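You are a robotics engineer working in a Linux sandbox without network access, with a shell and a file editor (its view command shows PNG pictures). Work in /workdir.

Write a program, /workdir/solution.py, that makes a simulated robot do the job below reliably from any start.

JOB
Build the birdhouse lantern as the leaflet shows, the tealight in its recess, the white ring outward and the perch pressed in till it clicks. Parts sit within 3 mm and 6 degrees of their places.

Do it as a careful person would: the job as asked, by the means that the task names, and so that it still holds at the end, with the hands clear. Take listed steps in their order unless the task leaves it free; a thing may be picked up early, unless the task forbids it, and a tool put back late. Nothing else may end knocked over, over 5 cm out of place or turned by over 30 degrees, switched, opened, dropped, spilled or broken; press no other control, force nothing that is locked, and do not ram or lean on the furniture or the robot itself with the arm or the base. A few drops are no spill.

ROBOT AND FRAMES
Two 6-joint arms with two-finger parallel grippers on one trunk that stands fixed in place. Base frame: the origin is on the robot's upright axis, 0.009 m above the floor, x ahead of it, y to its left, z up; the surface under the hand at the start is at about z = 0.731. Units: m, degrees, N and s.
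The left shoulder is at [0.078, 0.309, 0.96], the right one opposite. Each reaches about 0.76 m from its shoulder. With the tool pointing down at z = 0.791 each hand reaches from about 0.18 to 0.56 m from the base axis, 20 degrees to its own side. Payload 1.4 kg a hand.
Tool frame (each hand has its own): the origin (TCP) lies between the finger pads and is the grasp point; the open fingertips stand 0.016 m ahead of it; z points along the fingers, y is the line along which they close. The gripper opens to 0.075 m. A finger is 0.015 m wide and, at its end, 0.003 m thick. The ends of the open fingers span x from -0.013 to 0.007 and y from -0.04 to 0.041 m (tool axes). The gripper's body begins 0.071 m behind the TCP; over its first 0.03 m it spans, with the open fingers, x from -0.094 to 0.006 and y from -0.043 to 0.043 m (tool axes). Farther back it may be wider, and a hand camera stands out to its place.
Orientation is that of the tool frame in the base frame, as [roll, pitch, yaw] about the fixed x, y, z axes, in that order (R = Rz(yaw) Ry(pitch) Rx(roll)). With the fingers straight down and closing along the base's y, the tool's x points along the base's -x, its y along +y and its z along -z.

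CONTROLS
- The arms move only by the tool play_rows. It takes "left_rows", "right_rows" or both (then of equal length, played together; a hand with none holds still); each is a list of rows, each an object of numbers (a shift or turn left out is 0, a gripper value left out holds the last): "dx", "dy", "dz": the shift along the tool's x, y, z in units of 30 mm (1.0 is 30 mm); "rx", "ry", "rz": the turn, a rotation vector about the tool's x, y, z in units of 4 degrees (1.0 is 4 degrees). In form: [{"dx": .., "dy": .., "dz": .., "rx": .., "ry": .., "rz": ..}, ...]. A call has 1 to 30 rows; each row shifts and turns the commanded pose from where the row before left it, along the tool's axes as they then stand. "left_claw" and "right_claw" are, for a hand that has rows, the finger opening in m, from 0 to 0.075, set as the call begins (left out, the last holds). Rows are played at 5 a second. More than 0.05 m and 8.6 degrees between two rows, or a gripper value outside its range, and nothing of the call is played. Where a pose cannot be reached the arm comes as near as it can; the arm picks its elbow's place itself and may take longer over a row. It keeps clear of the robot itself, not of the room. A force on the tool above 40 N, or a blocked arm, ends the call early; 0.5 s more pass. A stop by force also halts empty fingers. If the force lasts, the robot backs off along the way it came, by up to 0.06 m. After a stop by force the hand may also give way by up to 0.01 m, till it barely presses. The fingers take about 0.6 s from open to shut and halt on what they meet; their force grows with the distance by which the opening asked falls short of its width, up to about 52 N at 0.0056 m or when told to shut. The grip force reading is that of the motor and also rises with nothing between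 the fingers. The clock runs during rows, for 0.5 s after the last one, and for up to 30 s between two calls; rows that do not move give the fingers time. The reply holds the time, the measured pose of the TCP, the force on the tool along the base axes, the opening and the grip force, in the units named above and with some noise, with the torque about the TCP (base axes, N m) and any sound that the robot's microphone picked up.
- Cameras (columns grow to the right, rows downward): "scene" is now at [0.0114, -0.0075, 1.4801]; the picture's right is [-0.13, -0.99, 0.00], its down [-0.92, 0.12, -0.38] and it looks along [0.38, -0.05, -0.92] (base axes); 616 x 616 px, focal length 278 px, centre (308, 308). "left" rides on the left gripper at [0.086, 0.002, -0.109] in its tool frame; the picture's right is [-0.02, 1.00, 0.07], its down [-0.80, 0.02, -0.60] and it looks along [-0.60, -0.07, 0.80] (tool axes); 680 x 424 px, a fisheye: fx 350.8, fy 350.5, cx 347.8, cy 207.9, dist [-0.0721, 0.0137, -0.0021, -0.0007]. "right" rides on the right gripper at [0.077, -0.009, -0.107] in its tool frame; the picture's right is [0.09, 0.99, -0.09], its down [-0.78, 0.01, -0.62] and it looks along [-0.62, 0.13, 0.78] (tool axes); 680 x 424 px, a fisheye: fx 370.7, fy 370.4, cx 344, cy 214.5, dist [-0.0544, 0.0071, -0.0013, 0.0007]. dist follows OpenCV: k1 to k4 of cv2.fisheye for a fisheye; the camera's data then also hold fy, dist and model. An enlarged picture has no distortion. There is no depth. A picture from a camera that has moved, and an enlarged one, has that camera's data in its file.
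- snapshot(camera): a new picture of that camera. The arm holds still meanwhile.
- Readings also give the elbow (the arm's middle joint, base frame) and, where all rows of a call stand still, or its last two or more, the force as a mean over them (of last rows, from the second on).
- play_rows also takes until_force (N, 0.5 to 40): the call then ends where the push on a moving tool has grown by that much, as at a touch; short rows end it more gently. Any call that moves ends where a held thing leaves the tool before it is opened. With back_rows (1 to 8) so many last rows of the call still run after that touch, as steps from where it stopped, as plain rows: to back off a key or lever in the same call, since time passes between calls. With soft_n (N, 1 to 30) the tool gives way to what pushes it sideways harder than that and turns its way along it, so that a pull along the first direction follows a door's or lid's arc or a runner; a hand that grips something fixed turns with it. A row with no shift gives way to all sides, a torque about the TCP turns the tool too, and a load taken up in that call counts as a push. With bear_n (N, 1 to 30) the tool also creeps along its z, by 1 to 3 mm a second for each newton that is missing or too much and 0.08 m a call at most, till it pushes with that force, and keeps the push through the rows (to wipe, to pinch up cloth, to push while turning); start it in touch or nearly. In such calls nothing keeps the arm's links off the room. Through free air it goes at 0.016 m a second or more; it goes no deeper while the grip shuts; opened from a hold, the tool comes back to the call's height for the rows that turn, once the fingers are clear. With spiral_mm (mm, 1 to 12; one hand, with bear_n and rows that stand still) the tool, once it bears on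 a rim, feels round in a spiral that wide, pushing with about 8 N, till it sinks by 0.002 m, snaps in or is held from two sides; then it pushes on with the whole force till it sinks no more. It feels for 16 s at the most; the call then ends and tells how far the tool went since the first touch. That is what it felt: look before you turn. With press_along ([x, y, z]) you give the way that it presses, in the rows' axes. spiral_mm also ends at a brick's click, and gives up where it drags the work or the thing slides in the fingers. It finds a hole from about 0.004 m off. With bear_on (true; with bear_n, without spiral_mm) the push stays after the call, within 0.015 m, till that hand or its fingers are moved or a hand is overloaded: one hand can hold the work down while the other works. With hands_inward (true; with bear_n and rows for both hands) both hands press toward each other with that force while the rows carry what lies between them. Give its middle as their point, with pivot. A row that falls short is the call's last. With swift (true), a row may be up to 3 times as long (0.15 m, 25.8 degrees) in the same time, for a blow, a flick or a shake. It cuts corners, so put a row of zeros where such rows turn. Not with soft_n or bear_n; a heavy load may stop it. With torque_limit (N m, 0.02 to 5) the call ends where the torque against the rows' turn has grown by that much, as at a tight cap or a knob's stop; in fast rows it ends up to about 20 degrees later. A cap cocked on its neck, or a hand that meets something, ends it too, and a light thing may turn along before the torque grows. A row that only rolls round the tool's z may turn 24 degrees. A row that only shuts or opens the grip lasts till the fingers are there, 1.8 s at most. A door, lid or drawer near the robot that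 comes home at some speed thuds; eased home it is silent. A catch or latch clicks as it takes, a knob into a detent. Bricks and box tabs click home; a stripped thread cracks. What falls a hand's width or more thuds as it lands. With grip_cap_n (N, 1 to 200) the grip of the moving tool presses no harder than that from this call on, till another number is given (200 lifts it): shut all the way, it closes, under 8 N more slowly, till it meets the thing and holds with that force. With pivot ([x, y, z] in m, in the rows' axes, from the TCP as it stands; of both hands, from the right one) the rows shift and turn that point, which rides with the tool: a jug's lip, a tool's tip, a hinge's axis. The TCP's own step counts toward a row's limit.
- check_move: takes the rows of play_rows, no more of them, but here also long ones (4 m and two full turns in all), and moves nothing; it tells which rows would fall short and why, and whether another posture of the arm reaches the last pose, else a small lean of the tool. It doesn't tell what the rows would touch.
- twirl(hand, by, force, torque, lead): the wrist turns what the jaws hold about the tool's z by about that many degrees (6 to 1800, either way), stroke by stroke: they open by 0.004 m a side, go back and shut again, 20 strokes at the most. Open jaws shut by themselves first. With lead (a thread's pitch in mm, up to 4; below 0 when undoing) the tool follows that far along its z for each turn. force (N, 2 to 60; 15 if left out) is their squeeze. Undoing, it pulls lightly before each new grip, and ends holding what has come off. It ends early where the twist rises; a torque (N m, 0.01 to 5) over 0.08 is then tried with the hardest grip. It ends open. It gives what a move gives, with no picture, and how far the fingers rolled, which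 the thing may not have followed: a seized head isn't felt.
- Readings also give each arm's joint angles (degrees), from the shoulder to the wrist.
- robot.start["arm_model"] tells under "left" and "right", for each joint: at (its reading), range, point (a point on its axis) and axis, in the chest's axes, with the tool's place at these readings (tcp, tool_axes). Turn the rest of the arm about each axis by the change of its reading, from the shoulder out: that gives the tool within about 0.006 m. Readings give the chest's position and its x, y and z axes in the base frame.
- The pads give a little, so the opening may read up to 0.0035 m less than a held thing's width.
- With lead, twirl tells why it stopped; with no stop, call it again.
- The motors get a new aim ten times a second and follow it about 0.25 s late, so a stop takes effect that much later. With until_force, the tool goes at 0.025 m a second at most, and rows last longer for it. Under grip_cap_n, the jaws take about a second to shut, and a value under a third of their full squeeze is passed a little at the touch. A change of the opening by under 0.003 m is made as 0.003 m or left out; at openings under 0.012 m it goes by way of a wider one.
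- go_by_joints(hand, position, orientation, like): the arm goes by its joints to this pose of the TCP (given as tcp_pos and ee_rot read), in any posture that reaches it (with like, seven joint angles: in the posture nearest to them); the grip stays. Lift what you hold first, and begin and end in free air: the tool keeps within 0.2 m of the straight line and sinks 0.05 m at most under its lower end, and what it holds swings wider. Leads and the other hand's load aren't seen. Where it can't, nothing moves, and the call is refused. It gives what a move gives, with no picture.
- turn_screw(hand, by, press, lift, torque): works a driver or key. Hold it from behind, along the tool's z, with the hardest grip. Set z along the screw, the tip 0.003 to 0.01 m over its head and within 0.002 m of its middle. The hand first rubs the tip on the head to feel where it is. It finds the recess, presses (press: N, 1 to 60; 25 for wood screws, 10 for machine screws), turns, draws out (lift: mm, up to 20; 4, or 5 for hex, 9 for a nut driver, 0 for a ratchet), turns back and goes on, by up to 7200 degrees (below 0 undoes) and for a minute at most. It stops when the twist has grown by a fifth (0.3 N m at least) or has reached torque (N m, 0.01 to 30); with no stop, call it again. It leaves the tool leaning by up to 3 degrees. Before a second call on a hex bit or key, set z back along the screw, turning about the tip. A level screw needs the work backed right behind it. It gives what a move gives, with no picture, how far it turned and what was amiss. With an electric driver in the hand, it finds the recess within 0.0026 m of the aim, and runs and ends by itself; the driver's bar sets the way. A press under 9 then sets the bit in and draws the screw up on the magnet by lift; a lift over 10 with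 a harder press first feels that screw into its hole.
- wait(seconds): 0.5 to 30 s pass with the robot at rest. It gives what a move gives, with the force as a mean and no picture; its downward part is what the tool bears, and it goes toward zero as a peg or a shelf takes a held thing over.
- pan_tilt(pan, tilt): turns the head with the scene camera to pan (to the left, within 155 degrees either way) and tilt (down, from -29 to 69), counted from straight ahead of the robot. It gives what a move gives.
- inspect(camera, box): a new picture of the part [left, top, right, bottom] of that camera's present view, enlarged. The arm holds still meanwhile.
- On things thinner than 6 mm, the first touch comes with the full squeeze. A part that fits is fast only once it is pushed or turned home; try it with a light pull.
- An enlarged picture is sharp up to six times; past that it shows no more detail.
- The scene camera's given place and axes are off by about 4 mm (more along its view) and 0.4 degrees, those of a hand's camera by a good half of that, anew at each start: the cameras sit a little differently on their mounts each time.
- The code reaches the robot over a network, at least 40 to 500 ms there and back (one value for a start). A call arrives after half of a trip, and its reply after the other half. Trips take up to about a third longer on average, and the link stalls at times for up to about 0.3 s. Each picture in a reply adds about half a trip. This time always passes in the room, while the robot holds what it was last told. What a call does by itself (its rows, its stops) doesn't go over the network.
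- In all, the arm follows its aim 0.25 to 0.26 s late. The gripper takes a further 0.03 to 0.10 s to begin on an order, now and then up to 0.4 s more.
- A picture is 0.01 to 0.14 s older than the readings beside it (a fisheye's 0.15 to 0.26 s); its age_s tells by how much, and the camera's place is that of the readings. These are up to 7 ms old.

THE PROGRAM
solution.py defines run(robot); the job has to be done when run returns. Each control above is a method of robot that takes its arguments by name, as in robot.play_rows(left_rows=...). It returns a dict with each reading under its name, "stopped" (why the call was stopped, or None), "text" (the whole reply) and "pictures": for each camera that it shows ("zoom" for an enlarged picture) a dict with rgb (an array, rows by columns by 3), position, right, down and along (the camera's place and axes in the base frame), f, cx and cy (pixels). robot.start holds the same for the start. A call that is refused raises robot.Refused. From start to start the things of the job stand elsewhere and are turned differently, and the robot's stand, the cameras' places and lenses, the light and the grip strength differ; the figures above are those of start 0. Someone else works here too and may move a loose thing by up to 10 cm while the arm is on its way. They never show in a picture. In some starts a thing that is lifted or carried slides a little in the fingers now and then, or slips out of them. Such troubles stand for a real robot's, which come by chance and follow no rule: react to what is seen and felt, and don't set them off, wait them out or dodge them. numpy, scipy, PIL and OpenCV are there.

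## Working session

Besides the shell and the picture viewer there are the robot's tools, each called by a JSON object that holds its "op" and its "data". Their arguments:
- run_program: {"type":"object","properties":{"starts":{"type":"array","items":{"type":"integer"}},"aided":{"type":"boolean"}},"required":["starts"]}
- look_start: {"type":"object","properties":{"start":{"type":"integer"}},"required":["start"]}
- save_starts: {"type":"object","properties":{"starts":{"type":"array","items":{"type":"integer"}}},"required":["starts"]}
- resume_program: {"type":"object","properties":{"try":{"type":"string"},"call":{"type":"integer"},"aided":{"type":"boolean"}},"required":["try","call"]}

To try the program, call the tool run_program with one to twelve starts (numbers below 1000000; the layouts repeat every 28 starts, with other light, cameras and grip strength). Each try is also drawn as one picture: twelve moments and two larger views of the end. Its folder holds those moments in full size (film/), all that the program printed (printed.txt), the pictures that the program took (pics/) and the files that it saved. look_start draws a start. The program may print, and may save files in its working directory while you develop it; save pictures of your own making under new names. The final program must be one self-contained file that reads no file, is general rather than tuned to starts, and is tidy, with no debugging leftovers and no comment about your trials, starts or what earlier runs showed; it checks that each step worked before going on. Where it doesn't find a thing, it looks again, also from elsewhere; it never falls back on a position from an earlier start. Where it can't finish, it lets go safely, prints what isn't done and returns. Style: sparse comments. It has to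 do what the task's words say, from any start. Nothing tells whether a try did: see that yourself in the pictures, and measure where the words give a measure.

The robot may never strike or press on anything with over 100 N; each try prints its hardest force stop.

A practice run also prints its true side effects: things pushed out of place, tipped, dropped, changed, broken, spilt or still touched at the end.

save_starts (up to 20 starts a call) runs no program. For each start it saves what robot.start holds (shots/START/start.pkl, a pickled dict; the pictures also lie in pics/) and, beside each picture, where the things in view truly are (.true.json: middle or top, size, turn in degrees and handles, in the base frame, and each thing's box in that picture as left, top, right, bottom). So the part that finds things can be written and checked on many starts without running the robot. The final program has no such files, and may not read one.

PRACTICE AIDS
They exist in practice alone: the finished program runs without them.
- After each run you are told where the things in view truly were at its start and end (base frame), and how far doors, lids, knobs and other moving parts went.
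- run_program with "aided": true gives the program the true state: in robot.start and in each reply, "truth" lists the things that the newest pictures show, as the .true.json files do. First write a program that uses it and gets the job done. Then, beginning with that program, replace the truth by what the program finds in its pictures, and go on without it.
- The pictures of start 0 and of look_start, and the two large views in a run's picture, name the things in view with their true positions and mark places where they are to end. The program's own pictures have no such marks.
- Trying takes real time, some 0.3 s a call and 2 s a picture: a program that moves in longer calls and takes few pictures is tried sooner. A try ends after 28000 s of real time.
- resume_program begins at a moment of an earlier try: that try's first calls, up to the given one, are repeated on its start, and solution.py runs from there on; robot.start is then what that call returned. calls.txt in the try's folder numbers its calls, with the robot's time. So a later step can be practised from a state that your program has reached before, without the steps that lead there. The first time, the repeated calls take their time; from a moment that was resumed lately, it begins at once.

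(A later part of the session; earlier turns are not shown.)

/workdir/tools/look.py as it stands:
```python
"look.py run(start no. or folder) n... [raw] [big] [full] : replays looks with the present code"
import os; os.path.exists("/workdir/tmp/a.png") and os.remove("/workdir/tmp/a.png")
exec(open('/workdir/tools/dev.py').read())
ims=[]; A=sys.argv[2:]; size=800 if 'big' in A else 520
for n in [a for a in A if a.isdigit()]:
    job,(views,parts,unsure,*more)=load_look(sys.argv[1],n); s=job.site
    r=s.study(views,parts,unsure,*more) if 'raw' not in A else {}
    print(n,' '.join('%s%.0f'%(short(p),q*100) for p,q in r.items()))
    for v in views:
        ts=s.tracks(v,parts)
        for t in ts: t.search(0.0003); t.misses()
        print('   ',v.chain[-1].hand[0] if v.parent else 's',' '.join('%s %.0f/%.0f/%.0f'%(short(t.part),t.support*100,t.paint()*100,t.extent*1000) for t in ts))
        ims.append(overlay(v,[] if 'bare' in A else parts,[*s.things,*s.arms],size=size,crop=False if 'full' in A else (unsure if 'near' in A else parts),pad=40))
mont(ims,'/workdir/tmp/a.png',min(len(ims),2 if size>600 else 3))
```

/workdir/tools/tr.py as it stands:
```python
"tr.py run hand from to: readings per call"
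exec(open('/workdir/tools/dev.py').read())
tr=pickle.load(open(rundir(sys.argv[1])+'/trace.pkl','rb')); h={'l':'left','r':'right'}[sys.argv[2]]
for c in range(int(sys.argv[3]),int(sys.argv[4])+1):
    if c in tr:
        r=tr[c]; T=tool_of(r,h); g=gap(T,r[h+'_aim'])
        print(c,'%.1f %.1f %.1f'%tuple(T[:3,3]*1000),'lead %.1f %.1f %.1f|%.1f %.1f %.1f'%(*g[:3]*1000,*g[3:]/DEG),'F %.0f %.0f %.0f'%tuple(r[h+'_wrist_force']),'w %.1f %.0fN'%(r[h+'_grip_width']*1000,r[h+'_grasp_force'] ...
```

```bash
cd /workdir && sed -n '/L117/,$p' runs/066_start323/log.txt | cut -c1-220 && python3 tools/look.py 323 118 119 120 121 122 near
```

```text
 L117 c687 lr flo91 ent92 low70 pos93 pos95 pos91 roo92 per91 tea49 roo[-1.0 -0.5 0.0 | 0.0 -0.0 -0.3]
PLAN c687 t1523 cpu310 bird 1.9 right [[-20.0, 0.0, 31.0]] pitch 30 30 skew 0/0 slide 0.001 [0. 0.] 
 L118 c691 r bir85 r[-0.3 -1.6 -1.5 | -0.5 0.0 0.1] bir[-0.3 0.8 0.1 | 0.0 -0.0 -0.4]
 L119 c693 r bir85
  grip c697 13.2 mm 58.3 N
 L120 c699 r bir*70 bir*[-3.5 -0.3 11.3 | -0.2 -18.2 -0.2]
Setback: the bird does not sit in the hand as planned
PLAN c700 t1539 cpu310 bird 10.2 right [[-21.0, -0.0, 34.0], [0.0, 0.0, 7.0], [3.0, 0.0, 31.0]] pitch 30 40 skew 0/0 slide 0.001 [0. 0.] 
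 L121 c706 lr bir*96 l[-1.0 -1.3 0.7 | -0.2 0.1 -0.3] bir*[-0.8 -1.6 1.3 | 1.9 -0.2 -0.2]
 L122 c709 lr bir*79
  grip c712 4.8 mm 58.2 N
Setback: the fingers missed the bird
PLAN c722 t1570 cpu311 bird 10.3 right [[-20.0, -1.0, 35.0], [0.0, 0.0, 7.0], [3.0, 0.0, 31.0]] pitch 22 40 skew 0/0 slide 0.001 [0. 0.] 
 L123 c728 lr bir*75 bir*[6.7 0.4 1.6 | -0.9 -2.5 -0.6]
 L124 c731 lr bir*75
  grip c735 4.6 mm 57.8 N
Setback: the fingers missed the bird
PLAN c745 t1608 cpu312 bird 7.8 right [[-28.0, -0.0, 37.0], [6.0, 0.0, 29.0]] pitch 22 70 skew 0/0 slide 0.001 [0. 0.] 
 L125 c751 lr bir*88 l[-1.8 -1.5 -0.3 | -0.2 0.3 -0.6] bir*[-6.9 0.7 0.4 | -0.7 -1.9 0.6]
 L126 c754 lr bir*93
  grip c756 0.0 mm 44.8 N
Setback: the fingers missed the bird
TROUBLE the fingers missed the bird
ASIDE c757 bird
  !c759 stopped in row 8 (right hand): the held thing left the tool; the commanded pose is now the measured one
UNDONE ['bird']
END calls 761 scale 1.056 level 0.7388
118 bir85
    r bir 93/91/184
119 bir85
    r bir 96/87/166
120 bir*70
    r bir* 97/58/162
121 bir*96
    l bir* 98/100/211
    r bir* 90/76/162
122 bir*79
    l bir* 100/68/276
    r bir* 89/78/162
```

View /workdir/tmp/a.png

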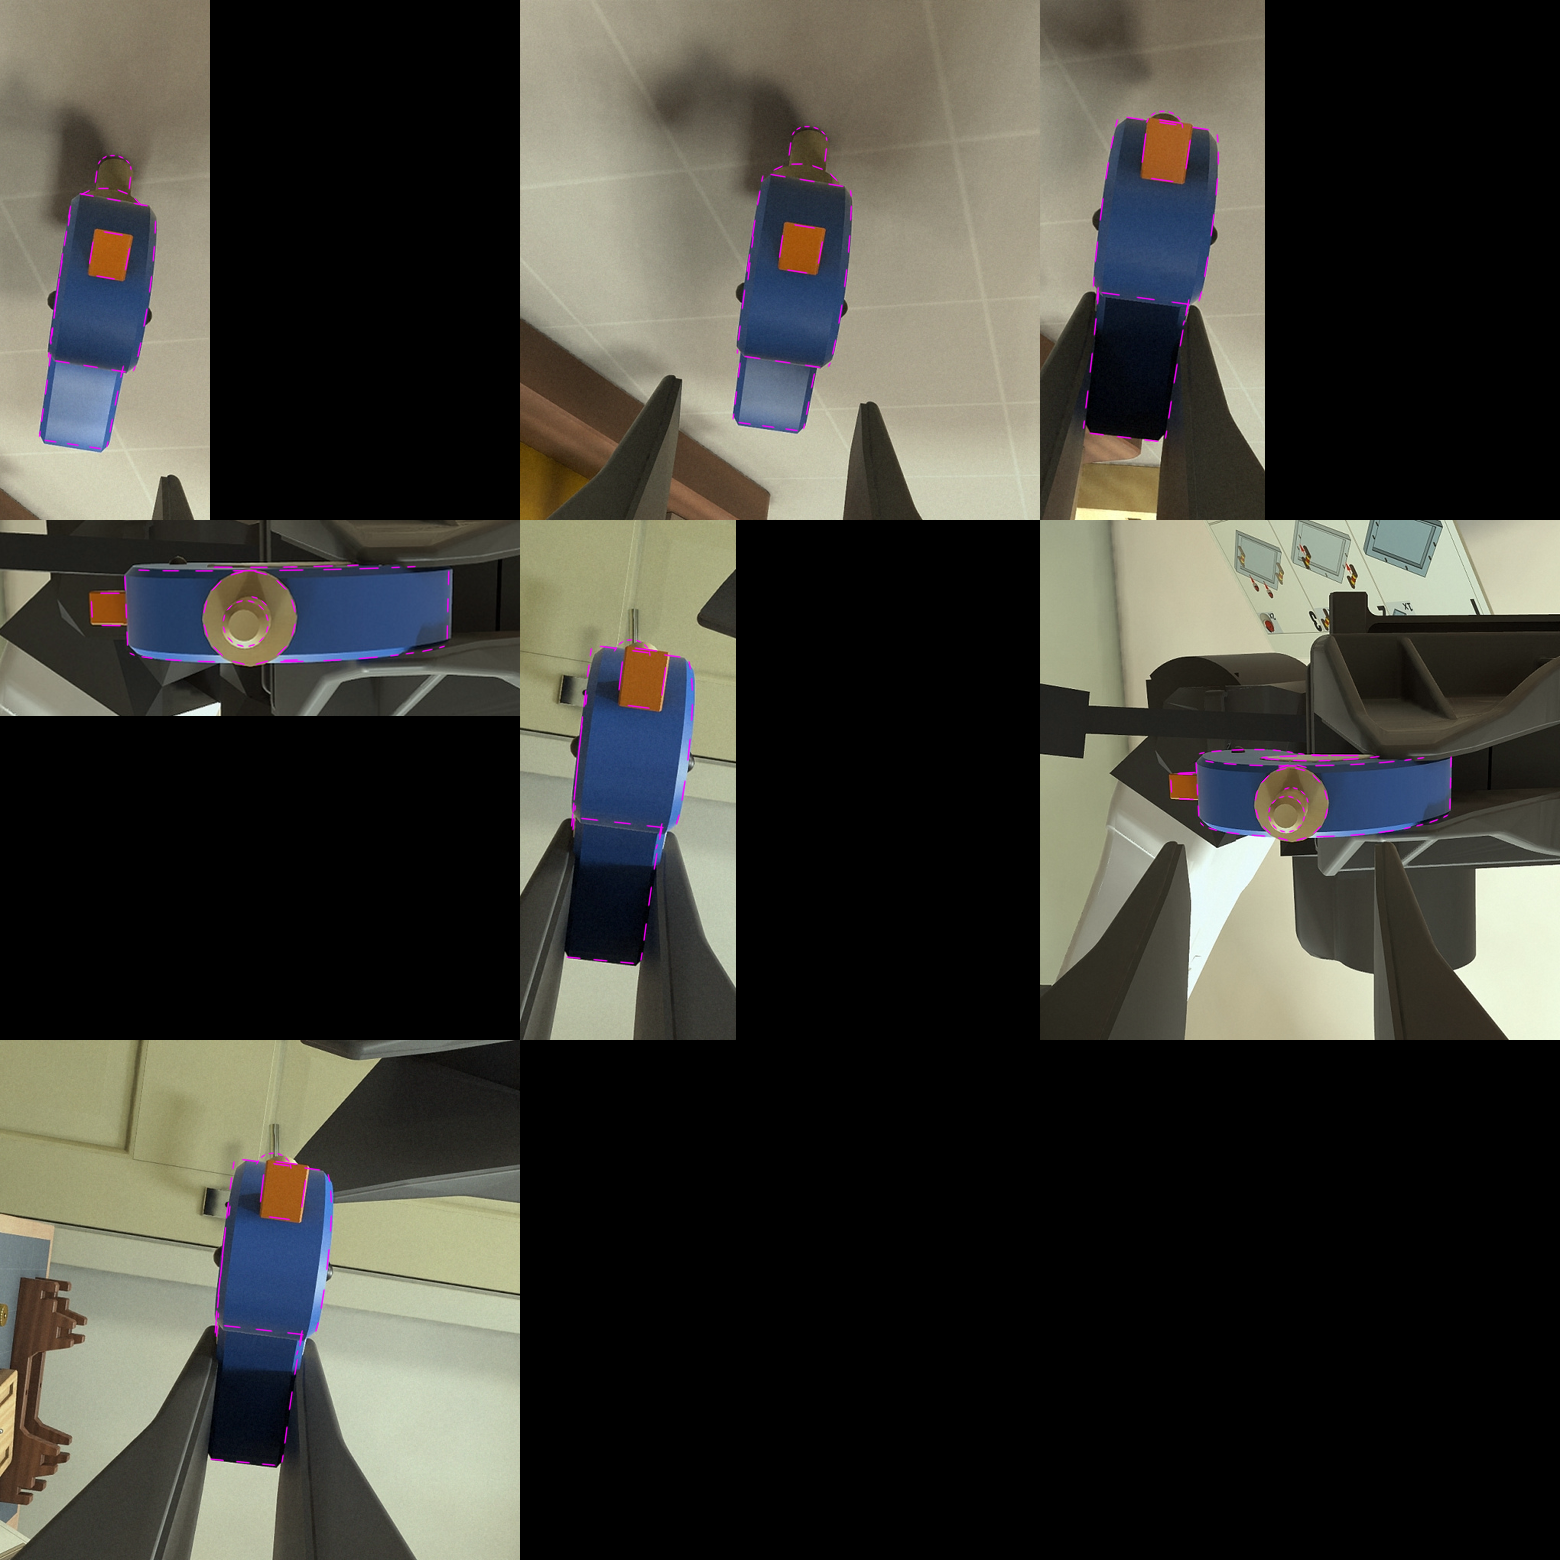

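```bash
cd /workdir && sed -n 1,330p src/h_plan.py
```

```text
# ---------------------------------------------------------------- grasps

def around(a, b, step):
    return [a * np.cos(t) + b * np.sin(t) for t in np.arange(0, 360, step) * DEG]


def mirrored(*holds):
    return [((side * x, side * y, z), *rest) for (x, y, z), *rest in holds for side in ((1, -1) if x or y else (1,))]


def edgewise(x, width, heights):
    return (X, -X), mirrored(*(((x, 0, z), width, 1, 12) for z in heights))


# closing axes, and for each: the point of contact, the width there, how far the fingertips pass it (mm), and a cost
GABLE_FACES = ((Y, -Y), mirrored(((0, 0, 106), 4, 10, 0), ((0, 0, 12), 4, 10, 0.5), ((16, 0, 98), 4, 9, 0.3),
                                 ((31, 0, 91), 4, 9, 0.8), ((32, 0, 60), 4, 9, 0.5), ((32, 0, 20), 4, 9, 0.7)))
HOLDS = {
    "tealight": [(around(X, Y, 15), [((0, 0, 13), 38, 5, 0), ((0, 0, 15.5), 38, 5, 0.1), ((0, 0, 18), 38, 5, 0.3)])],
    "post": [(around(X, Y, 90), [((0, 0, 70), 20, 10, 0), ((0, 0, 56), 20, 6, 0.2), ((0, 0, 38), 20, 6, 0.5),
                                 ((0, 0, 12), 20, 6, 0.5)])],
    "low wall": [((Y, -Y), mirrored(((0, 0, 70), 4, 9, 0), ((0, 0, 11), 4, 10, 0.5), ((14, 0, 72), 4, 8, 0.3),
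                                    ((25, 0, 72), 4, 8, 0.8), ((26, 0, 40), 4, 8, 0.5), ((25, 0, 12), 4, 8, 0.7))),
                 edgewise(25.3, 21.8, (50, 54))],
    "gable wall": [GABLE_FACES, edgewise(29.2, 29.6, (70, 74))],
    "entrance wall": [GABLE_FACES, edgewise(28, 32, (70, 74))],
    "perch": [((Y, -Y), [((-32, 0, 0), 15, 5, 0)])],
    "roof": [((X, -X), mirrored(((0, 0, 69), 16, 8, 0), ((0, 38, 69), 16, 8, 2.5))),
             *((unit([(0.7 * side, 0, 1), (-0.7 * side, 0, -1)]), [((66 * side, 0, 9.7), 4.6, 8, 7)]) for side in (1, -1))],
    "bird": [((Y, -Y), [((3, 0, 29), 13, 8, 0), ((11, 0, 40), 13, 7, 0.5), ((-19, 0, 29), 13, 7, 0.8)]),
             (unit([(0.4, 0, 1), (-0.4, 0, -1)]), [((-16, 0, 27), 15, 4.5, 3)]),
             (unit([(1, 0, -1.2), (-1, 0, 1.2)]), [((5.4, 0, 27.6), 22, 4.5, 2)]), ((X, -X), [((0, 0, 6.5), 13, 4.5, 3)])],
}
SPARE, STANDOFF, HOVER, SHOWN, LIFT, MOST_RAISE = 0.016, 0.045, 0.022, 0.1, 0.025, 0.0032
# how deep each part goes into its place (mm), and how far it may slide home by itself (m)
DEPTHS = {"tealight": 5.5, "post": 11, "perch": 7, "roof": 14, "bird": 10.4} | dict.fromkeys(WALLS, 80)
SLIDES = {"tealight": (0.0015, 0.003), "roof": (0.002,), "bird": (0.001,)} | dict.fromkeys(WALLS, (0, 0.01, 0.02, 0.03))


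class Grasps:
    """The ways to hold a part: tool poses in its frame, with their points of contact, widths and costs.

    The last one is the present grasp of a part that is held. Those like the flops, which failed, are shunned.
    """

    def __init__(self, part, flops=()):
        turns, points = zip(*((np.column_stack([np.cross(y, z), y, z]), point) for axes, points in HOLDS[part.kind]
                              for y in axes for z in [np.eye(3)[abs(y).argmin()]] for point in points))
        turns = (np.array(turns)[:, None] @ turn(np.arange(0, 360, 10)[:, None] * DEG * Y)).reshape(-1, 3, 3)
        contacts, widths, reach, costs = (np.repeat(np.array(column, float), 36, 0) for column in zip(*points))
        contacts, widths = contacts * part.scale / 1000, widths * part.scale / 1000
        T = pose(contacts + turns[..., 2] * (reach[:, None] / 1000 - FINGERTIP) + turns[..., 0] * 0.002, turns)
        openings = widths + np.where((part.kind in WALLS) & (widths > 0.01), 0.009, SPARE)
        middles, radii = hand_balls(openings)
        gaps = (part.at(np.eye(4)).distance(apply(T, middles)) - radii).min(1)
        k = np.flatnonzero(gaps > np.where(costs >= 2, 0.001, 0.003))
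        k = np.r_[k, k[-1]]
        self.T, self.contacts, self.widths, self.openings, self.costs = T[k], contacts[k], widths[k], openings[k], costs[k]
        if part.held:
            self.T[-1], self.openings[-1] = inverse(part.seat), part.parent.opening + SPARE
            self.contacts[-1] = apply(self.T[-1], Z * 0.008)
        self.shunned = np.zeros(len(k))
        for flop in flops:
            self.shunned += 1.5 * np.exp(-norm(gap(self.T, flop) / np.repeat([0.012, 25 * DEG], 3)) ** 2)

    def skewed(self, part, k, yaw, lean):
        """Tool poses and openings for grasps that turn the part about their contacts and lean it about its foot."""
        T = skewed(part.T @ pose(R=turn(X * lean)) @ self.T[k], apply(part.T, self.contacts[k]), yaw)
        return T, np.minimum(self.openings[k] + 0.057 * abs(yaw) + 2 * abs(lean) * self.contacts[k, 2], WIDE_OPEN)

    def clashes(self, first, second):
        """The cost of two hands on the part at once, for each pair of these grasps."""
        i, j = np.meshgrid(first, second, indexing="ij")
        across = inverse(self.T[first])[:, None] @ self.T[second]
        cost = np.where((across[..., 2, 2] < 0.3) & (norm(self.contacts[i] - self.contacts[j]) > 0.018), 0.0, np.inf)
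        for T, own, other in ((across, i, j), (inverse(across), j, i)):
            k = np.isfinite(cost)
            middles, radii = hand_balls(self.openings[other[k]])
            points, half = apply(T[k], middles), self.openings[own[k], None, None] * Y / 2
            gaps = [part.distance(points - side * half, 0.06) for part, side in zip(hand_parts(0), (1, -1, 0))]
            cost[k] += shortfall((np.min(gaps, 0) - radii).min(1), 0.004, 0.016)
        return cost

    def chains(self, first, last, changes, limit):
        """Promising sequences of grasps with their costs, given the costs of starting and of ending with each."""
        if not changes:
            return [((first + last).min(), [(first + last).argmin()])]
        if first.min() + last.min() >= limit:
            return []
        a, b = (cheapest(costs, 60 // changes ** 2) for costs in (first, last + self.costs))
        if changes == 1:
            stages, cost = (a, b), first[a, None] + self.clashes(a, b)
        else:
            m = np.arange(0, len(self.T) - 1, 2)
            stages, between = (a, m, b), (self.costs + self.shunned)[m]
            cost = (first[a, None] + self.clashes(a, m) + between)[..., None] + self.clashes(m, b)
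        cost = cost + (last + self.costs)[b]
        order = np.argsort(cost, axis=None)[np.arange(1, 30) ** 2 // 3 % cost.size]
        return [(cost.flat[k], [stage[i] for stage, i in zip(stages, np.unravel_index(k, cost.shape))]) for k in order]


@functools.cache
def plain_grasps(kind, scale):
    return Grasps(Part(kind, np.eye(4), scale))


def cheapest(costs, count):
    return np.argsort(costs)[:min(np.isfinite(costs).sum(), count)]


def alike(A, B, within):
    """Whether two poses agree that closely, with a degree counting as a millimetre."""
    return norm(gap(A, B).reshape(2, 3) * [[1], [0.001 / DEG]]).max() < within


def backed(T, distance):
    """The tool drawn back from T along its fingers and upward."""
    return shifted(T, unit(Z - 1.5 * T[..., :3, 2]) * distance)


def shortfall(value, least, enough):
    """A cost that rises from 0 to 1 as the value falls from enough to least, and is endless below that."""
    return np.where(value < least, np.inf, np.clip((enough - value) / (enough - least), 0, 1) ** 2)


def posture_cost(hand, T):
    room = joint_room(hand, T)
    cost, k = 1.5 * shortfall(room, 3 * DEG, 20 * DEG) + 3 * shortfall(room, 3 * DEG, 10 * DEG), room > 0
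    cost[k] += shortfall(own_room(hand, T[k]), 0.004, 0.03)
    return cost


def way_out(seat):
    return -seat.T[:3, 0] if seat.kind == "perch" else Z


def drawn_out(seat, distance):
    """The pose of a part that is this far short of its seat."""
    return shifted(seat.T, way_out(seat) * distance)


def depth_of(part):
    return DEPTHS[part.kind] * part.scale / 1000


def entry_of(seat):
    """The point where a part passes into its place."""
    return drawn_out(seat, depth_of(seat) + 0.005)[:3, 3]


def tool_for(part, seat, distance):
    """The pose of the tool that holds the part this far short of its seat."""
    return drawn_out(seat, distance) @ inverse(part.seat)


def skewed(T, centre, angle):
    return pose(centre, turn(Z * angle)) @ shifted(T, -centre)


def swept(hand, T, shift, sag=0.0):
    """The tool T with its fingertips shifted over the bench. It turns as the arm swings and steepens as it comes nearer."""
    tip = apply(T, Z * FINGERTIP)
    a, b = ((point - arm_base(hand)) * (1, 1, 0) for point in (tip, tip + shift))
    R = turn(np.cross(unit(a), unit(b))) @ turn(np.cross(Z, unit(a)) * (4 * (norm(a) - norm(b)) - sag)[..., None])
    return pose(tip + shift, R) @ shifted(T, -tip)


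def slide_way(A, B):
    """Poses of a thing that slides over the bench from A to B."""
    return nudged(A, np.linspace(0, 1, 5)[:, None] * gap(A, B) * (1, 1, 0, 0, 0, 1))


def attitudes(heading, dip, roll):
    return Rotation.from_euler("ZYZ", np.c_[heading, 90 + dip, roll], degrees=True).as_matrix()


# ---------------------------------------------------------------- plans and routes

HANDOVER_COST, RELAY_COST, DRAG_COST, SHOVE_COST, ASTRAY_COST, STUCK_COST = 3.5, 2.5, 2.5, 3, 8, 40
RELAYED = ("tealight", "perch", "roof")
# the moves from its first place that are tried for a thing: lengths (mm), steps between their directions, and turns (degrees)
SHOVES = {"post rack": ((20, 40), 30, (9,)), "wall rack": ((20, 40, 90), 30, (10, 21, 45)), "floor": ((40, 80), 45, (22,))}
MOST_RACK_SHIFT, MOST_RACK_TURN = 0.044, 26 * DEG


@dataclasses.dataclass
class Plan:
    """How a part gets to a seat: the arm that picks it up, the grasps in turn, and where it changes hands."""

    cost: float
    part: Part
    grasps: Grasps = None
    arm: Arm = None
    holds: tuple = ()
    meetings: tuple = ()
    skew: tuple = (0, 0)
    seat: Part = None
    slide: float = 0.0
    placing: float = 0.0


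class Planner:
    def __init__(self, site):
        self.site, self.flops, self.goals, self.snags = site, [], [], collections.Counter()

    def gaps(self, arm, T, opening, things):
        """The free space around each ball of the arm with its tool at T, and the balls' radii."""
        (middles, radii), (limbs, girths) = hand_balls(opening), limb_balls(arm.hand, T)
        points, radii = np.concatenate([apply(T, middles), limbs[:, 3:]], 1), np.r_[radii, girths[3:]]
        return self.distance(points, things) - radii, radii

    def distance(self, points, things):
        found = points[..., 2] - self.site.level
        for thing in (*things, *self.site.clutter):
            found = np.minimum(found, thing.distance(points))
        return found

    def cost(self, arm, stations, opening, things):
        """The cost of each way of taking the tool through the stations: endless if out of reach or blocked."""
        cost = np.max([posture_cost(arm.hand, T) for T in stations], 0)
        crowding, opening = np.zeros(len(cost)), np.broadcast_to(opening, len(cost))
        for T in stations:
            k = np.flatnonzero(np.isfinite(cost + crowding))
            if len(k):
                gaps, radii = self.gaps(arm, T[k], opening[k], things)
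                crowding[k] = np.maximum(crowding[k], 0.7 * shortfall(gaps[:, radii < 0.005].min(1), 0.0003, 0.004)
                                         + 2.5 * shortfall(gaps[:, radii > 0.005].min(1), 0.004, 0.03))
        return cost + crowding

    def floored(self, T):
        """The tool at T, raised a little if its fingertips would meet the bench."""
        height = apply(T, FINGERTIPS)[..., 2].min(-1) - self.site.level
        return shifted(T, np.clip(0.0014 - height, 0, MOST_RAISE)[..., None] * Z)

    def approach(self, T):
        """The stations of a tool that picks something up at T, or sets it down there."""
        return [self.floored(T), backed(T, 0.02), backed(T, STANDOFF), shifted(T, Z * LIFT)]

    def skews(self, part):
        """The turns and leans that the shutting fingers may give a part, with their costs. A rack turns along."""
        most, rate = {"tealight": (0, 0), "bird": (20, 0.6), "post": (15, 0.3)}.get(part.kind, (30, 0.3))
        yaws, leans = np.arange(-most, most + 1, 5) * DEG, [0]
        if part.home is not None:
            yaws = [0]
        elif part.parent:
            turned = gap(self.site.first_places[part.parent].T, part.parent.T)[5]
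            yaws = yaws[(yaws == 0) | (abs(turned + yaws) < MOST_RACK_TURN)]
            if part.kind in WALLS:
                leans += [side * SLOT_PLAY - part.T[2, 1] for side in (1, -1)]
        return sorted((abs(yaw) / DEG * rate + 8 * abs(lean), (yaw, lean)) for yaw in yaws for lean in leans)

    def picks(self, arm, part, grasps):
        """For each grasp, the cost of picking the part up with it, and the skew that brings it into reach."""
        costs, skews = np.full(len(grasps.T), np.inf), np.zeros((len(grasps.T), 2))
        if part.held:
            costs[-1] = 0 if part.parent is arm else np.inf
            return costs, skews
        for extra, skew in self.skews(part):
            k = np.flatnonzero((costs > extra) & (extra < costs.min() + 4))
            T, openings = grasps.skewed(part, k, *skew)
            cost = extra + self.cost(arm, self.approach(T), openings, self.site.standing)
            better = cost < costs[k]
            costs[k[better]], skews[k[better]] = cost[better], skew
        return costs + grasps.costs + grasps.shunned, skews

    def places(self, arm, seats, grasps, things):
        """For each grasp, the cost of putting the part in the best of the seats, that seat, and how far it slides."""
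        ways, perch = list(itertools.product(seats, SLIDES.get(seats[0].kind, (0,)))), seats[0].kind == "perch"
        costs = np.full((len(ways), len(grasps.T)), np.inf)
        for cost, (seat, slide) in zip(costs, ways):
            k = np.flatnonzero(costs.min(0) > 60 * slide + 0.3)
            T, above = (drawn_out(seat, d) @ grasps.T[k] for d in (slide, depth_of(seat) + HOVER))
            sight = unit(apply(T, arm.lens.seat[:3, 3]) - seat.origin)
            stations = [T, above, backed(T, 0.035)] + [shifted(above, Z * SHOWN)] * perch
            cost[k] = (self.cost(arm, stations, grasps.openings[k] - 0.004, things) + 60 * slide + 0.6 * (1 + T[:, 2, 2])
                       + (1.5 * (sight @ way_out(seat) < 0.3) if perch else shortfall(norm(sight[:, :2]), -0.1, 0.35)))
        if perch and np.isfinite(costs.min()):
            way, k = np.unravel_index(costs.argmin(), costs.shape)
            costs += self.backing(arm.other, seats[0], [*things, arm.at(ways[way][0].T @ grasps.T[k])])[0]
        return costs.min(0) + grasps.shunned, [ways[k] for k in costs.argmin(0)]

    def touches(self, arm, R, points, way, things):
        """Poses that set the shut fingertips on the points in these attitudes to push that way, with their costs."""
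        tips = apply(pose(R=R), FINGERTIPS)
        T = pose(points - tips[np.arange(len(R)), (tips @ way).argmax(1)], R)
        stations = [shifted(T, -way * d) for d in (0.004, HOVER)]
        return self.cost(arm, stations, 0, things) + 0.7 * shortfall(R[:, :, 2] @ way, 0.1, 1) ** 0.5, T

    def backing(self, arm, seat, things):
        """The cost and the pose of setting the shut fingers against the house right behind the perch."""
        R = attitudes(*grid(range(0, 360, 10), range(5, 81, 10), range(0, 360, 20)).T)
        costs, T = self.touches(arm, R[R[:, :, 2] @ way_out(seat) > 0.1], seat.place((0.088, 0, 0)), way_out(seat), things)
        return costs.min(), T[costs.argmin()]

    def handover(self, giver, grasps, first, second):
        """The cost of handing the part from one grasp to the other, and the giving tool's pose for it."""
        taker, across = giver.other, inverse(grasps.T[first]) @ grasps.T[second]
        T = meeting_poses(giver.hand)
        cost = posture_cost(giver.hand, T) + posture_cost(taker.hand, T @ across)
        cost[apply(T @ across, -WRIST_TO_TCP)[:, 1] * SIDE[taker.hand] < 0.07] = np.inf
        T = T[cheapest(cost, 12)]
        cost = sum(self.cost(arm, [tool, tool @ pose(-Z * STANDOFF)], grasps.openings[k], self.site.standing)
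                   for arm, tool, k in ((giver, T, first), (taker, T @ across, second)))
        return (cost.min(), T[cost.argmin()]) if len(T) else (np.inf, None)

    def roomy(self, part, poses):
        """For each pose, whether the part would lie over the bench and clear of all else."""
        points = apply(poses, part.shape.bulk * part.scale)
        free = self.site.on_bench(points[:, ::5]).all(1)
        for thing in self.site.things + self.site.clutter:
            if thing is not part:
                free[free] = thing.distance(points[free]).min(1) > 0.013
        return free

    def relay(self, part, grasps, picks, places):
        """The plan to set the part down where it can best be taken anew, with the cost of its whole way."""
        things, rest = [t for t in self.site.things if t is not part], resting(part.kind, part.scale)[0]
        x, y, yaw = grid(np.arange(0.26, 0.57, 0.05), np.arange(-0.4, 0.41, 0.05), np.arange(0, 360, 30) * DEG).T
        spots = pose(np.c_[x, y, 0 * x + self.site.level], turn(yaw[:, None] * Z)) @ rest
        spots = spots[self.roomy(part, spots)]
        middles, radii = hand_balls(grasps.openings)
        heights = (apply(rest @ grasps.T, middles)[..., 2] - radii).min(1)

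        def visits(ways, drop=0.0):
            """For each spot, the cheapest of these grasps there: its cost, its arm and its number."""
            blocked, above = np.where(heights + drop < -MOST_RAISE, np.inf, 0), shifted(spots, Z * drop)
            options = [(costs[k], arm, k) for arm, costs in ways.items() for k in cheapest(costs + blocked, 5)]
            table = np.array([np.full(len(spots), np.inf)] + [
```

```bash
cd /workdir && sed -n 330,601p src/h_plan.py
```

```text
            table = np.array([np.full(len(spots), np.inf)] + [
                cost + self.cost(arm, self.approach(above @ grasps.T[k])[::2], grasps.openings[k], things)
                for cost, arm, k in options])
            return table.min(0), [([None] + options)[i] for i in table.argmin(0)]

        down, choices = visits({arm: costs for arm, (costs, _) in picks.items()}, 0.006 * part.held)
        total = RELAY_COST + down + visits({arm: costs + grasps.costs for arm, (costs, _) in places.items()})[0]
        if not np.isfinite(total).any():
            return Plan(np.inf, part)
        _, arm, k = choices[total.argmin()]
        return Plan(total.min(), part, grasps, arm, [k], (), picks[arm][1][k], part.at(spots[total.argmin()]))

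    def free_place(self, arm):
        """A place on the bench where the arm can lay its load as it holds it."""
        part, things = arm.load, self.site.standing
        options = grid(np.arange(0.26, 0.57, 0.05), np.arange(-0.4, 0.41, 0.05), range(-60, 61, 30), (50, 70, 90), (-90, 0, 90))
        T = pose(options[:, :3] * (1, 1, 0), attitudes(*options[:, 2:].T))
        points, (middles, radii) = apply(T @ part.seat, part.shape.points * part.scale), hand_balls(arm.opening + SPARE)
        rise = self.site.level - np.minimum(points[..., 2].min(1), (apply(T, middles)[..., 2] - radii).min(1) - 0.005)
        T = shifted(T, rise[:, None] * Z)
        cost = 40 * (points[..., 2].mean(1) + rise) + 20 * ~self.roomy(part, T @ part.seat)
        cost += self.cost(arm, self.approach(T), arm.opening + SPARE, things)
        if not np.isfinite(cost.min()):
            raise Trouble(f"there is no place for the {part.kind}")
        return part.at(T[cost.argmin()] @ part.seat)

    def plan(self, part, grasps, picks, places):
        """The cheapest way to the seat: straight there, by way of the bench, or changing hands once or twice."""
        best = Plan(np.inf, part)
        for changes, arm in itertools.product(range(1 if part.kind in RELAYED[:2] else 3), self.site.arms):
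            (first, skews), (last, ways) = picks[arm], places[arm.other if changes == 1 else arm]
            for cost, holds in grasps.chains(first + HANDOVER_COST * changes, last, changes, best.cost):
                if cost >= best.cost - 0.2:
                    break
                pairs = zip((arm, arm.other), holds, holds[1:])
                meetings = [self.handover(giver, grasps, a, b) for giver, a, b in pairs]
                cost += sum(extra for extra, _ in meetings)
                if cost < best.cost:
                    best = Plan(cost, part, grasps, arm, holds, [T for _, T in meetings], skews[holds[0]], *ways[holds[-1]])
        picking, placing = (min(costs.min() for costs, _ in ways.values()) for ways in (picks, places))
        if part.kind in RELAYED and best.cost > picking + placing + RELAY_COST:
            best = min(best, self.relay(part, grasps, picks, places), key=lambda plan: plan.cost)
        return dataclasses.replace(best, placing=placing)

    def plans(self, parts, seat_groups):
        """A table of plans for taking each of these like parts to each group of seats."""
        grasps, arms = Grasps(parts[0], self.flops), self.site.arms
        things = [thing for thing in self.site.things if [thing] != parts]
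        picks = [{arm: self.picks(arm, part, grasps) for arm in arms} for part in parts]
        places = [{arm: self.places(arm, seats, grasps, things) for arm in arms} for seats in seat_groups]
        return [[self.plan(part, grasps, pick, place) for place in places] for part, pick in zip(parts, picks)]

    def shifts(self, part):
        """The shifts by which a part can slide over the bench."""
        shifts = np.array([length * way for length in np.arange(0.03, 0.19, 0.03) for way in around(X, Y, 15)])
        points = part.place(part.shape.points)[:, None] + shifts * np.linspace(0, 1, 8)[:, None, None, None]
        others = [thing for thing in self.site.things if thing is not part] + self.site.clutter
        gaps = np.min([thing.distance(points) for thing in others], (0, 2))
        return shifts[(gaps.min(0) >= np.minimum(gaps[0], 0.004)) & self.site.on_bench(part.middle + shifts)]

    def purchase(self, part, way, R, on_top):
        """Where fingertips in these attitudes touch down to slide a part that way, and the cost of that.

        The tealight is pressed beside and beyond its flame, since it tips if pressed near its leading edge.
        """
        if not on_top:
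            line = np.linspace(part.middle, part.middle - 0.12 * way, 61)
            return np.r_[line[part.distance(line) < 0.009][-1, :2], self.site.level], 0
        if part.kind == "tealight":
            heading = unit(R[:, :, 2] * (1, 1, 0))
            out = unit(heading - np.cross(Z, heading) * np.sign(R[:, 2, 1:2]))
            return part.place(Z * 0.0186) + 0.0125 * out, 2 * shortfall(-out @ way, 0.2, 1)
        points = part.place(part.shape.points)
        return points[(points[:, 2] - 0.1 * norm(points - part.middle + 0.006 * way)).argmax()], 0

    def drag(self, part, shift, rather_on_top):
        """The cost of sliding a part with the shut fingers, the arm, its first pose and the force to press with."""
        R = attitudes(*grid(range(-90, 91, 8), range(20, 81, 4), range(0, 360, 15)).T)
        options, others = [], [thing for thing in self.site.things if thing is not part]
        for arm, on_top in itertools.product(self.site.arms, (False, True)):
            points, extra = self.purchase(part, unit(shift), R, on_top)
            costs, T = self.touches(arm, R, points, -Z, self.site.things)
            costs += extra + 3 * (on_top != rather_on_top)
            if len(k := cheapest(costs, 150)):
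                costs, T = costs[k], T[k]
                lenses = apply(T, arm.lens.seat[:3, 3])
                costs += 6 * np.any([thing.hides(part.middle + 0 * lenses, lenses) for thing in others], 0)
                for share, sag in itertools.product((0, 0.3, 0.6, 1), (0, 4 * DEG * on_top)):
                    cost = self.cost(arm, [shifted(swept(arm.hand, T, share * shift, sag), Z * 0.004)], 0, others)
                    costs += np.minimum(cost, 20 if sag else np.inf) / 10
                options.append((costs.min(), arm, T[costs.argmin()], 8 if on_top else 0))
        return min(options, key=lambda option: option[0], default=(np.inf, None, None, 0))

    def astray(self, rack):
        step = gap(self.site.first_places[rack].T, rack.T)
        return abs(step[5]) > MOST_RACK_TURN or norm(step[:3]) > MOST_RACK_SHIFT

    def strain(self, part):
        """The cost of picking a part up, which is higher where few grasps will do."""
        costs = np.sort([self.picks(arm, part, plain_grasps(part.kind, part.scale))[0] for arm in self.site.arms], None)
        return min(np.minimum(costs[:4], costs[0] + 8).mean(), STUCK_COST)

    def burden(self, rack, kind, limit):
        """The cost of emptying a rack, parts of that kind first, as far as it is under the limit.

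        A rack that is far from its first place should go back while there is still a part to grip it by.
        """
        parts = sorted((part for part in self.site.parts if part.parent is rack), key=lambda part: -part.origin[0])
        total = self.astray(rack) * ASTRAY_COST * (1 if parts[1:] else 3)
        for part in parts:
            if total < limit:
                total += self.strain(part) * (1 if part.kind == kind else 0.7)
        return total

    def handles(self, root):
        """Plans for gripping the posts and walls that stand in a thing, in groups."""
        for part, arm in itertools.product(self.site.riders(root), self.site.arms):
            if part.kind in ("post", *WALLS):
                grasps = plain_grasps(part.kind, part.scale)
                costs, skews = self.picks(arm, part, grasps)
                if len(best := cheapest(costs, 60)):
                    yield [Plan(costs[k] + 2 * (part.kind == "post"), part, grasps, arm, [k], (), skews[k]) for k in best]

    def best_handle(self, root, way, handles):
        """The plan for taking the root along the way by the best of the handles."""
        best, home = Plan(np.inf, root), root.seat
        for plans in handles:
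            part, grasps, k = plans[0].part, plans[0].grasps, [plan.holds[0] for plan in plans]
            costs = np.array([plan.cost for plan in plans])
            for root.seat in way[2::2]:
                costs += self.cost(plans[0].arm, self.approach(part.T @ grasps.T[k])[::2], grasps.openings[k], self.site.things) / 2
            root.seat = home
            if costs.min() < best.cost:
                best = dataclasses.replace(plans[costs.argmin()], cost=costs.min(), seat=root.at(way[-1]))
        return best

    def stands_firm(self, root, T):
        """Whether the thing would have support to every side of its middle at T."""
        feet = apply(T, root.shape.edges[root.shape.edges[:, 0, 2] < 0.001, 0] * root.scale)
        feet = feet[self.site.on_bench(feet, 0.02)] - T[:3, 3]
        return np.inner(feet, around(X, Y, 20)).max(0, initial=0).min() > 0.02

    def in_way(self, root, way):
        """The things that the root would meet if it slid along the way."""
        others = [thing for thing in self.site.things if root not in thing.chain] + self.site.clutter
        gaps = np.min([thing.distance(apply(way, root.shape.points * root.scale)) for thing in others], 2)
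        return {others[k].chain[-1] for k in np.flatnonzero(gaps.min(1) < min(gaps[:, 0].min(), 0.004))}

    def shove(self, root, burden, movable):
        """The plan for sliding a rack or the floor over the bench, if that lessens the burden enough."""
        first, home, handles = self.site.first_places.get(root, root).T, root.seat, list(self.handles(root))
        (lengths, fan, yaws), best, choice = SHOVES[root.kind], burden(np.inf) - SHOVE_COST, None
        shifts = [0 * X] + [length / 1000 * way for length in lengths for way in around(X, Y, fan)]
        goals = [shifted(first @ upright(0 * Z, yaw * DEG), shift)
                 for shift in shifts for yaw in np.r_[0, yaws, np.negative(yaws)]]
        efforts = [norm(gap(home, T) * np.repeat([20, 2], 3)) + 4 * sum(alike(T, old, 0.004) for old in self.goals) ** 2
                   for T in goals]
        for effort, goal in sorted(zip(efforts, goals), key=lambda entry: entry[0]):
            way = slide_way(home, goal)
            if effort < best and self.stands_firm(root, goal) and (blockers := self.in_way(root, way)) <= movable:
                effort += sum(SHOVE_COST + len(self.site.riders(thing)) for thing in blockers)
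                with self.site.without(blockers):
                    root.seat = way[-1]
                    cost, root.seat = effort + burden(best - effort), home
                    if cost < best and cost + (plan := self.best_handle(root, way, handles)).cost / 3 < best:
                        best, choice = cost + plan.cost / 3, plan
        return choice

    def escapes(self, arm, q, strays):
        """The posture q, others with the hand higher, nearer, drawn back or swung out, and so many roomy ones."""
        tool, (swing, lift) = tool_at(arm.hand, q), np.eye(6)[:2] * DEG
        inward = unit((arm_base(arm.hand) - tool[:3, 3]) * (1, 1, 0))
        poses = shifted(tool, np.array([5 * Z, 11 * Z, 16 * Z, 6 * Z + 8 * inward, 14 * (Z + inward), -8 * tool[:3, 2]]) / 100)
        postures = [q, *joints_of(arm.hand, poses[joint_room(arm.hand, poses) > 0])[0], q - 15 * lift, q - 35 * lift,
                    q + (25 * SIDE[arm.hand] - 0.3 * q[0] / DEG) * swing]
        if strays:
            steps = np.random.default_rng(0).normal(0, 16 * DEG, (400, 6))
            steps = steps[joint_room(arm.hand, tool_at(arm.hand, q + steps)) > 0]
            room = [self.clearance(arm, tool_at(arm.hand, q + share * steps)) - 0.04 * share for share in (0.15, 0.4, 0.7, 1)]
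            postures += list(q + steps[cheapest(-np.min(room, 0), strays)])
        return postures

    def ways(self, arm, start, goal):
        """Sequences of postures from start to goal, the plain and short ones first."""
        for strays in (0, 6):
            ways = [np.array([start, a, b, goal])
                    for a, b in itertools.product(self.escapes(arm, start, strays), self.escapes(arm, goal, strays))]
            ways += [np.array([start, a, (a + b) / 2 - np.eye(6)[1] * 30 * DEG, b, goal]) for _, a, b, _ in ways]
            yield from sorted(ways, key=lambda way: norm(np.diff(way, axis=0) * (1, 1, 1, 0.5, 0.5, 0.2)).sum())

    def route(self, arm, T):
        """Commanded poses that take the tool to T clear of everything. After a snag, the shortest ways are left out."""
        trials, ends = [], [joints_of(arm.hand, read)[0] for read in (arm.aim, arm.setting(T))]
        for way in itertools.islice(self.ways(arm, *ends), 10 * self.snags[arm], None):
            path = joint_path(arm.hand, way)
            trials.append((self.safety(arm, path, T), path))
            if trials[-1][0] > 0:
                break
        safety, path = best_first(trials)[0]
        if safety < -0.02:
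            raise Trouble(f"no clear way for the {arm.hand} hand")
        return path[1:]

    def clearance(self, arm, T):
        """The free space around the arm and its load for each pose of its tool."""
        things = [thing for thing in self.site.things if thing is not arm.load] + [arm.other]
        gaps = np.minimum(self.gaps(arm, T, arm.opening, things)[0].min(1), own_room(arm.hand, T))
        if arm.load:
            points = apply(T @ arm.load.seat, arm.load.shape.points * arm.load.scale)
            gaps = np.minimum(gaps, self.distance(points, things).min(1))
        return gaps

    def safety(self, arm, path, end):
        """By how much the path keeps more than the wanted distance, which is less near its ends."""
        dense = np.concatenate([nudged(path[:-1], gap(path[:-1], path[1:]) * t)[:, None] for t in (0, 0.5)], 1)
        dense = np.concatenate([dense.reshape(-1, 4, 4), path[-1:]])
        T = nudged(dense, np.linspace(gap(path[0], arm.T), gap(path[-1], end), len(dense)))
        gaps = self.clearance(arm, T)
        travelled = np.r_[0, np.cumsum(norm(gap(T[:-1], T[1:]) * np.repeat([1, 0.06], 3)))]
        first, last = np.minimum(gaps, 0.7 * gaps)[[0, -1]]
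        wanted = np.minimum(first + 0.15 * travelled, last + 0.15 * (travelled[-1] - travelled))
        wanted = np.minimum(wanted - 0.003, 0.03)
        return (gaps - wanted).min() - 0.02 * (gaps < np.minimum(wanted, 0.003)).any()

    def lookout(self, arm, focus, stations):
        """A pose out of the other arm's way from which the arm's camera sees the focus."""
        side, eye = SIDE[arm.hand], self.site.head.origin
        swing, out, up, veer, roll = grid(np.arange(0, 81, 16) * DEG * side, (0.17, 0.24, 0.32), (-0.04, 0.02, 0.09),
                                          (-0.5, 0, 0.5), np.arange(0, 360, 30) * DEG).T
        points = arm_base(arm.hand) + np.c_[out * np.cos(swing), out * np.sin(swing), up]
        z = unit(focus - points)
        y = unit(np.cross(Z, z))
        R = np.stack([np.cross(y, z), y, z], -1) @ turn(roll[:, None] * Z) @ turn(veer[:, None] * X + 0.35 * Y)
        T = np.concatenate([[arm.T], pose(points, R)])
        cost = posture_cost(arm.hand, T) + 2 * norm(T[:, :3, 3] - focus) + np.r_[-0.4, abs(veer)]
        sight = unit(apply(inverse(T), focus) - arm.lens.seat[:3, 3])
        cost += 5 * ((sight[:, 0] < -0.5) | (sight[:, 0] > -0.12) | (sight[:, 2] < 0.75))
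        T, cost = T[np.isfinite(cost)], cost[np.isfinite(cost)]
        lenses = apply(T, arm.lens.seat[:3, 3])
        cost += np.any([part.hides(focus + 0 * lenses, lenses) for part in self.site.parts], 0)
        middles, radii = hand_balls(WIDE_OPEN)
        few, (limbs, girths) = (radii > 0.005) | (np.arange(len(radii)) % 5 == 0), limb_balls(arm.hand, T)
        points, radii = np.concatenate([apply(T, middles[few]), limbs[:, 4:]], 1), np.r_[radii[few], girths[4:]]
        others = np.concatenate([apply(stations, middles[few]), limb_balls(arm.other.hand, stations)[0][:, 7:]], 1)
        cost += 4 * shortfall((KDTree(others.reshape(-1, 3)).query(points)[0] - radii).min(1), 0.06, 0.16)
        cost += 3 * shortfall((self.distance(points, self.site.things) - radii).min(1), 0.02, 0.045)
        for ray in unit(np.r_[stations[:, :3, 3], [focus]] - eye):
            cost += 0.6 * shortfall((norm(np.cross(points - eye, ray)) - radii).min(1) + 0.05, 0, 0.12)
        if not np.isfinite(cost.min()):
            raise Trouble(f"no free place for the {arm.hand} hand")
        return T[cost.argmin()]


@functools.cache
def meeting_poses(hand):
    """Tool poses at which this hand can offer a part to the other."""
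    side = SIDE[hand]
    options = grid((0.32, 0.4), [0], (0.96, 1.03), np.arange(20, 140, 20) * -side, range(-20, 61, 20), range(0, 360, 30))
    T = pose(options[:, :3], attitudes(*options[:, 3:].T))
    return T[(posture_cost(hand, T) < 0.5) & (apply(T, -WRIST_TO_TCP)[:, 1] * side > 0.07)]


def joint_path(hand, postures):
    """Tool poses along straight lines between the postures, no farther apart than a row may be."""
    path = [tool_at(hand, postures[:1])]
    for a, b in zip(postures, postures[1:]):
        poses = tool_at(hand, np.linspace(a, b, 13))
        steps = gap(poses[:-1], poses[1:]) * 12
        count = int(np.ceil(max(norm(steps[:, :3]).max() / 0.04, norm(steps[:, 3:]).max() / (7.5 * DEG)) - 1e-6))
        if count:
            path.append(tool_at(hand, np.linspace(a, b, count + 1)[1:]))
    return np.concatenate(path + [tool_at(hand, postures[-1:])])
```

```bash
cd /workdir && python3 tools/look.py 323 123 125 126 full && python3 tools/tr.py 323 l 751 759; python3 tools/tr.py 323 r 751 759
```

```text
123 bir*76
    l bir* 88/78/312
    r bir* 54/62/154
125 bir*88
    l bir* 93/95/242
    r bir* 98/70/142
126 bir*93
    l bir* 95/100/248
    r bir* 99/65/142
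752 288.2 37.8 964.9 lead -12.6 12.1 8.0|-1.5 1.4 0.4 F -2 1 -0 w 39.6 0N
755 299.1 18.0 952.2 lead -8.9 18.2 13.9|-0.1 0.2 0.1 F -2 3 0 w 39.6 0N
756 300.3 18.5 952.8 lead 0.3 -2.0 -0.5|-0.1 -0.4 -0.6 F -1 3 -0 w 0.0 45N
757 300.6 18.4 953.3 lead -0.0 -1.9 -1.0|-0.0 -0.2 -0.7 F 1 -1 2 w 12.1 0N
758 380.5 296.7 919.7 lead -79.9 -280.2 32.6|20.2 -39.4 -39.6 F -2 -2 -0 w 12.1 0N
759 380.5 296.6 919.7 lead -0.0 0.3 1.6|0.0 -0.0 -0.3 F -2 -2 0 w 12.1 0N
752 322.1 -1.4 963.9 lead 0.2 -0.3 1.0|0.3 -0.1 -0.0 F -2 -2 -1 w 13.0 59N
755 323.1 -2.8 963.4 lead -0.8 1.1 1.5|0.6 0.2 0.1 F -2 -2 -0 w 13.0 57N
756 322.4 -5.1 962.3 lead -0.1 3.4 2.6|1.3 0.1 -0.1 F -2 -2 -1 w 13.0 58N
757 322.3 -4.9 962.4 lead 0.0 3.2 2.5|1.3 0.1 -0.1 F -2 -2 -2 w 13.0 58N
758 321.9 -3.4 962.8 lead 0.4 1.7 2.1|0.8 -0.1 -0.2 F -1 -1 -1 w 13.0 58N
759 349.3 -78.5 852.7 lead -27.0 76.8 112.2|34.0 16.5 -23.6 F 2 1 2 w 0.0 44N
```

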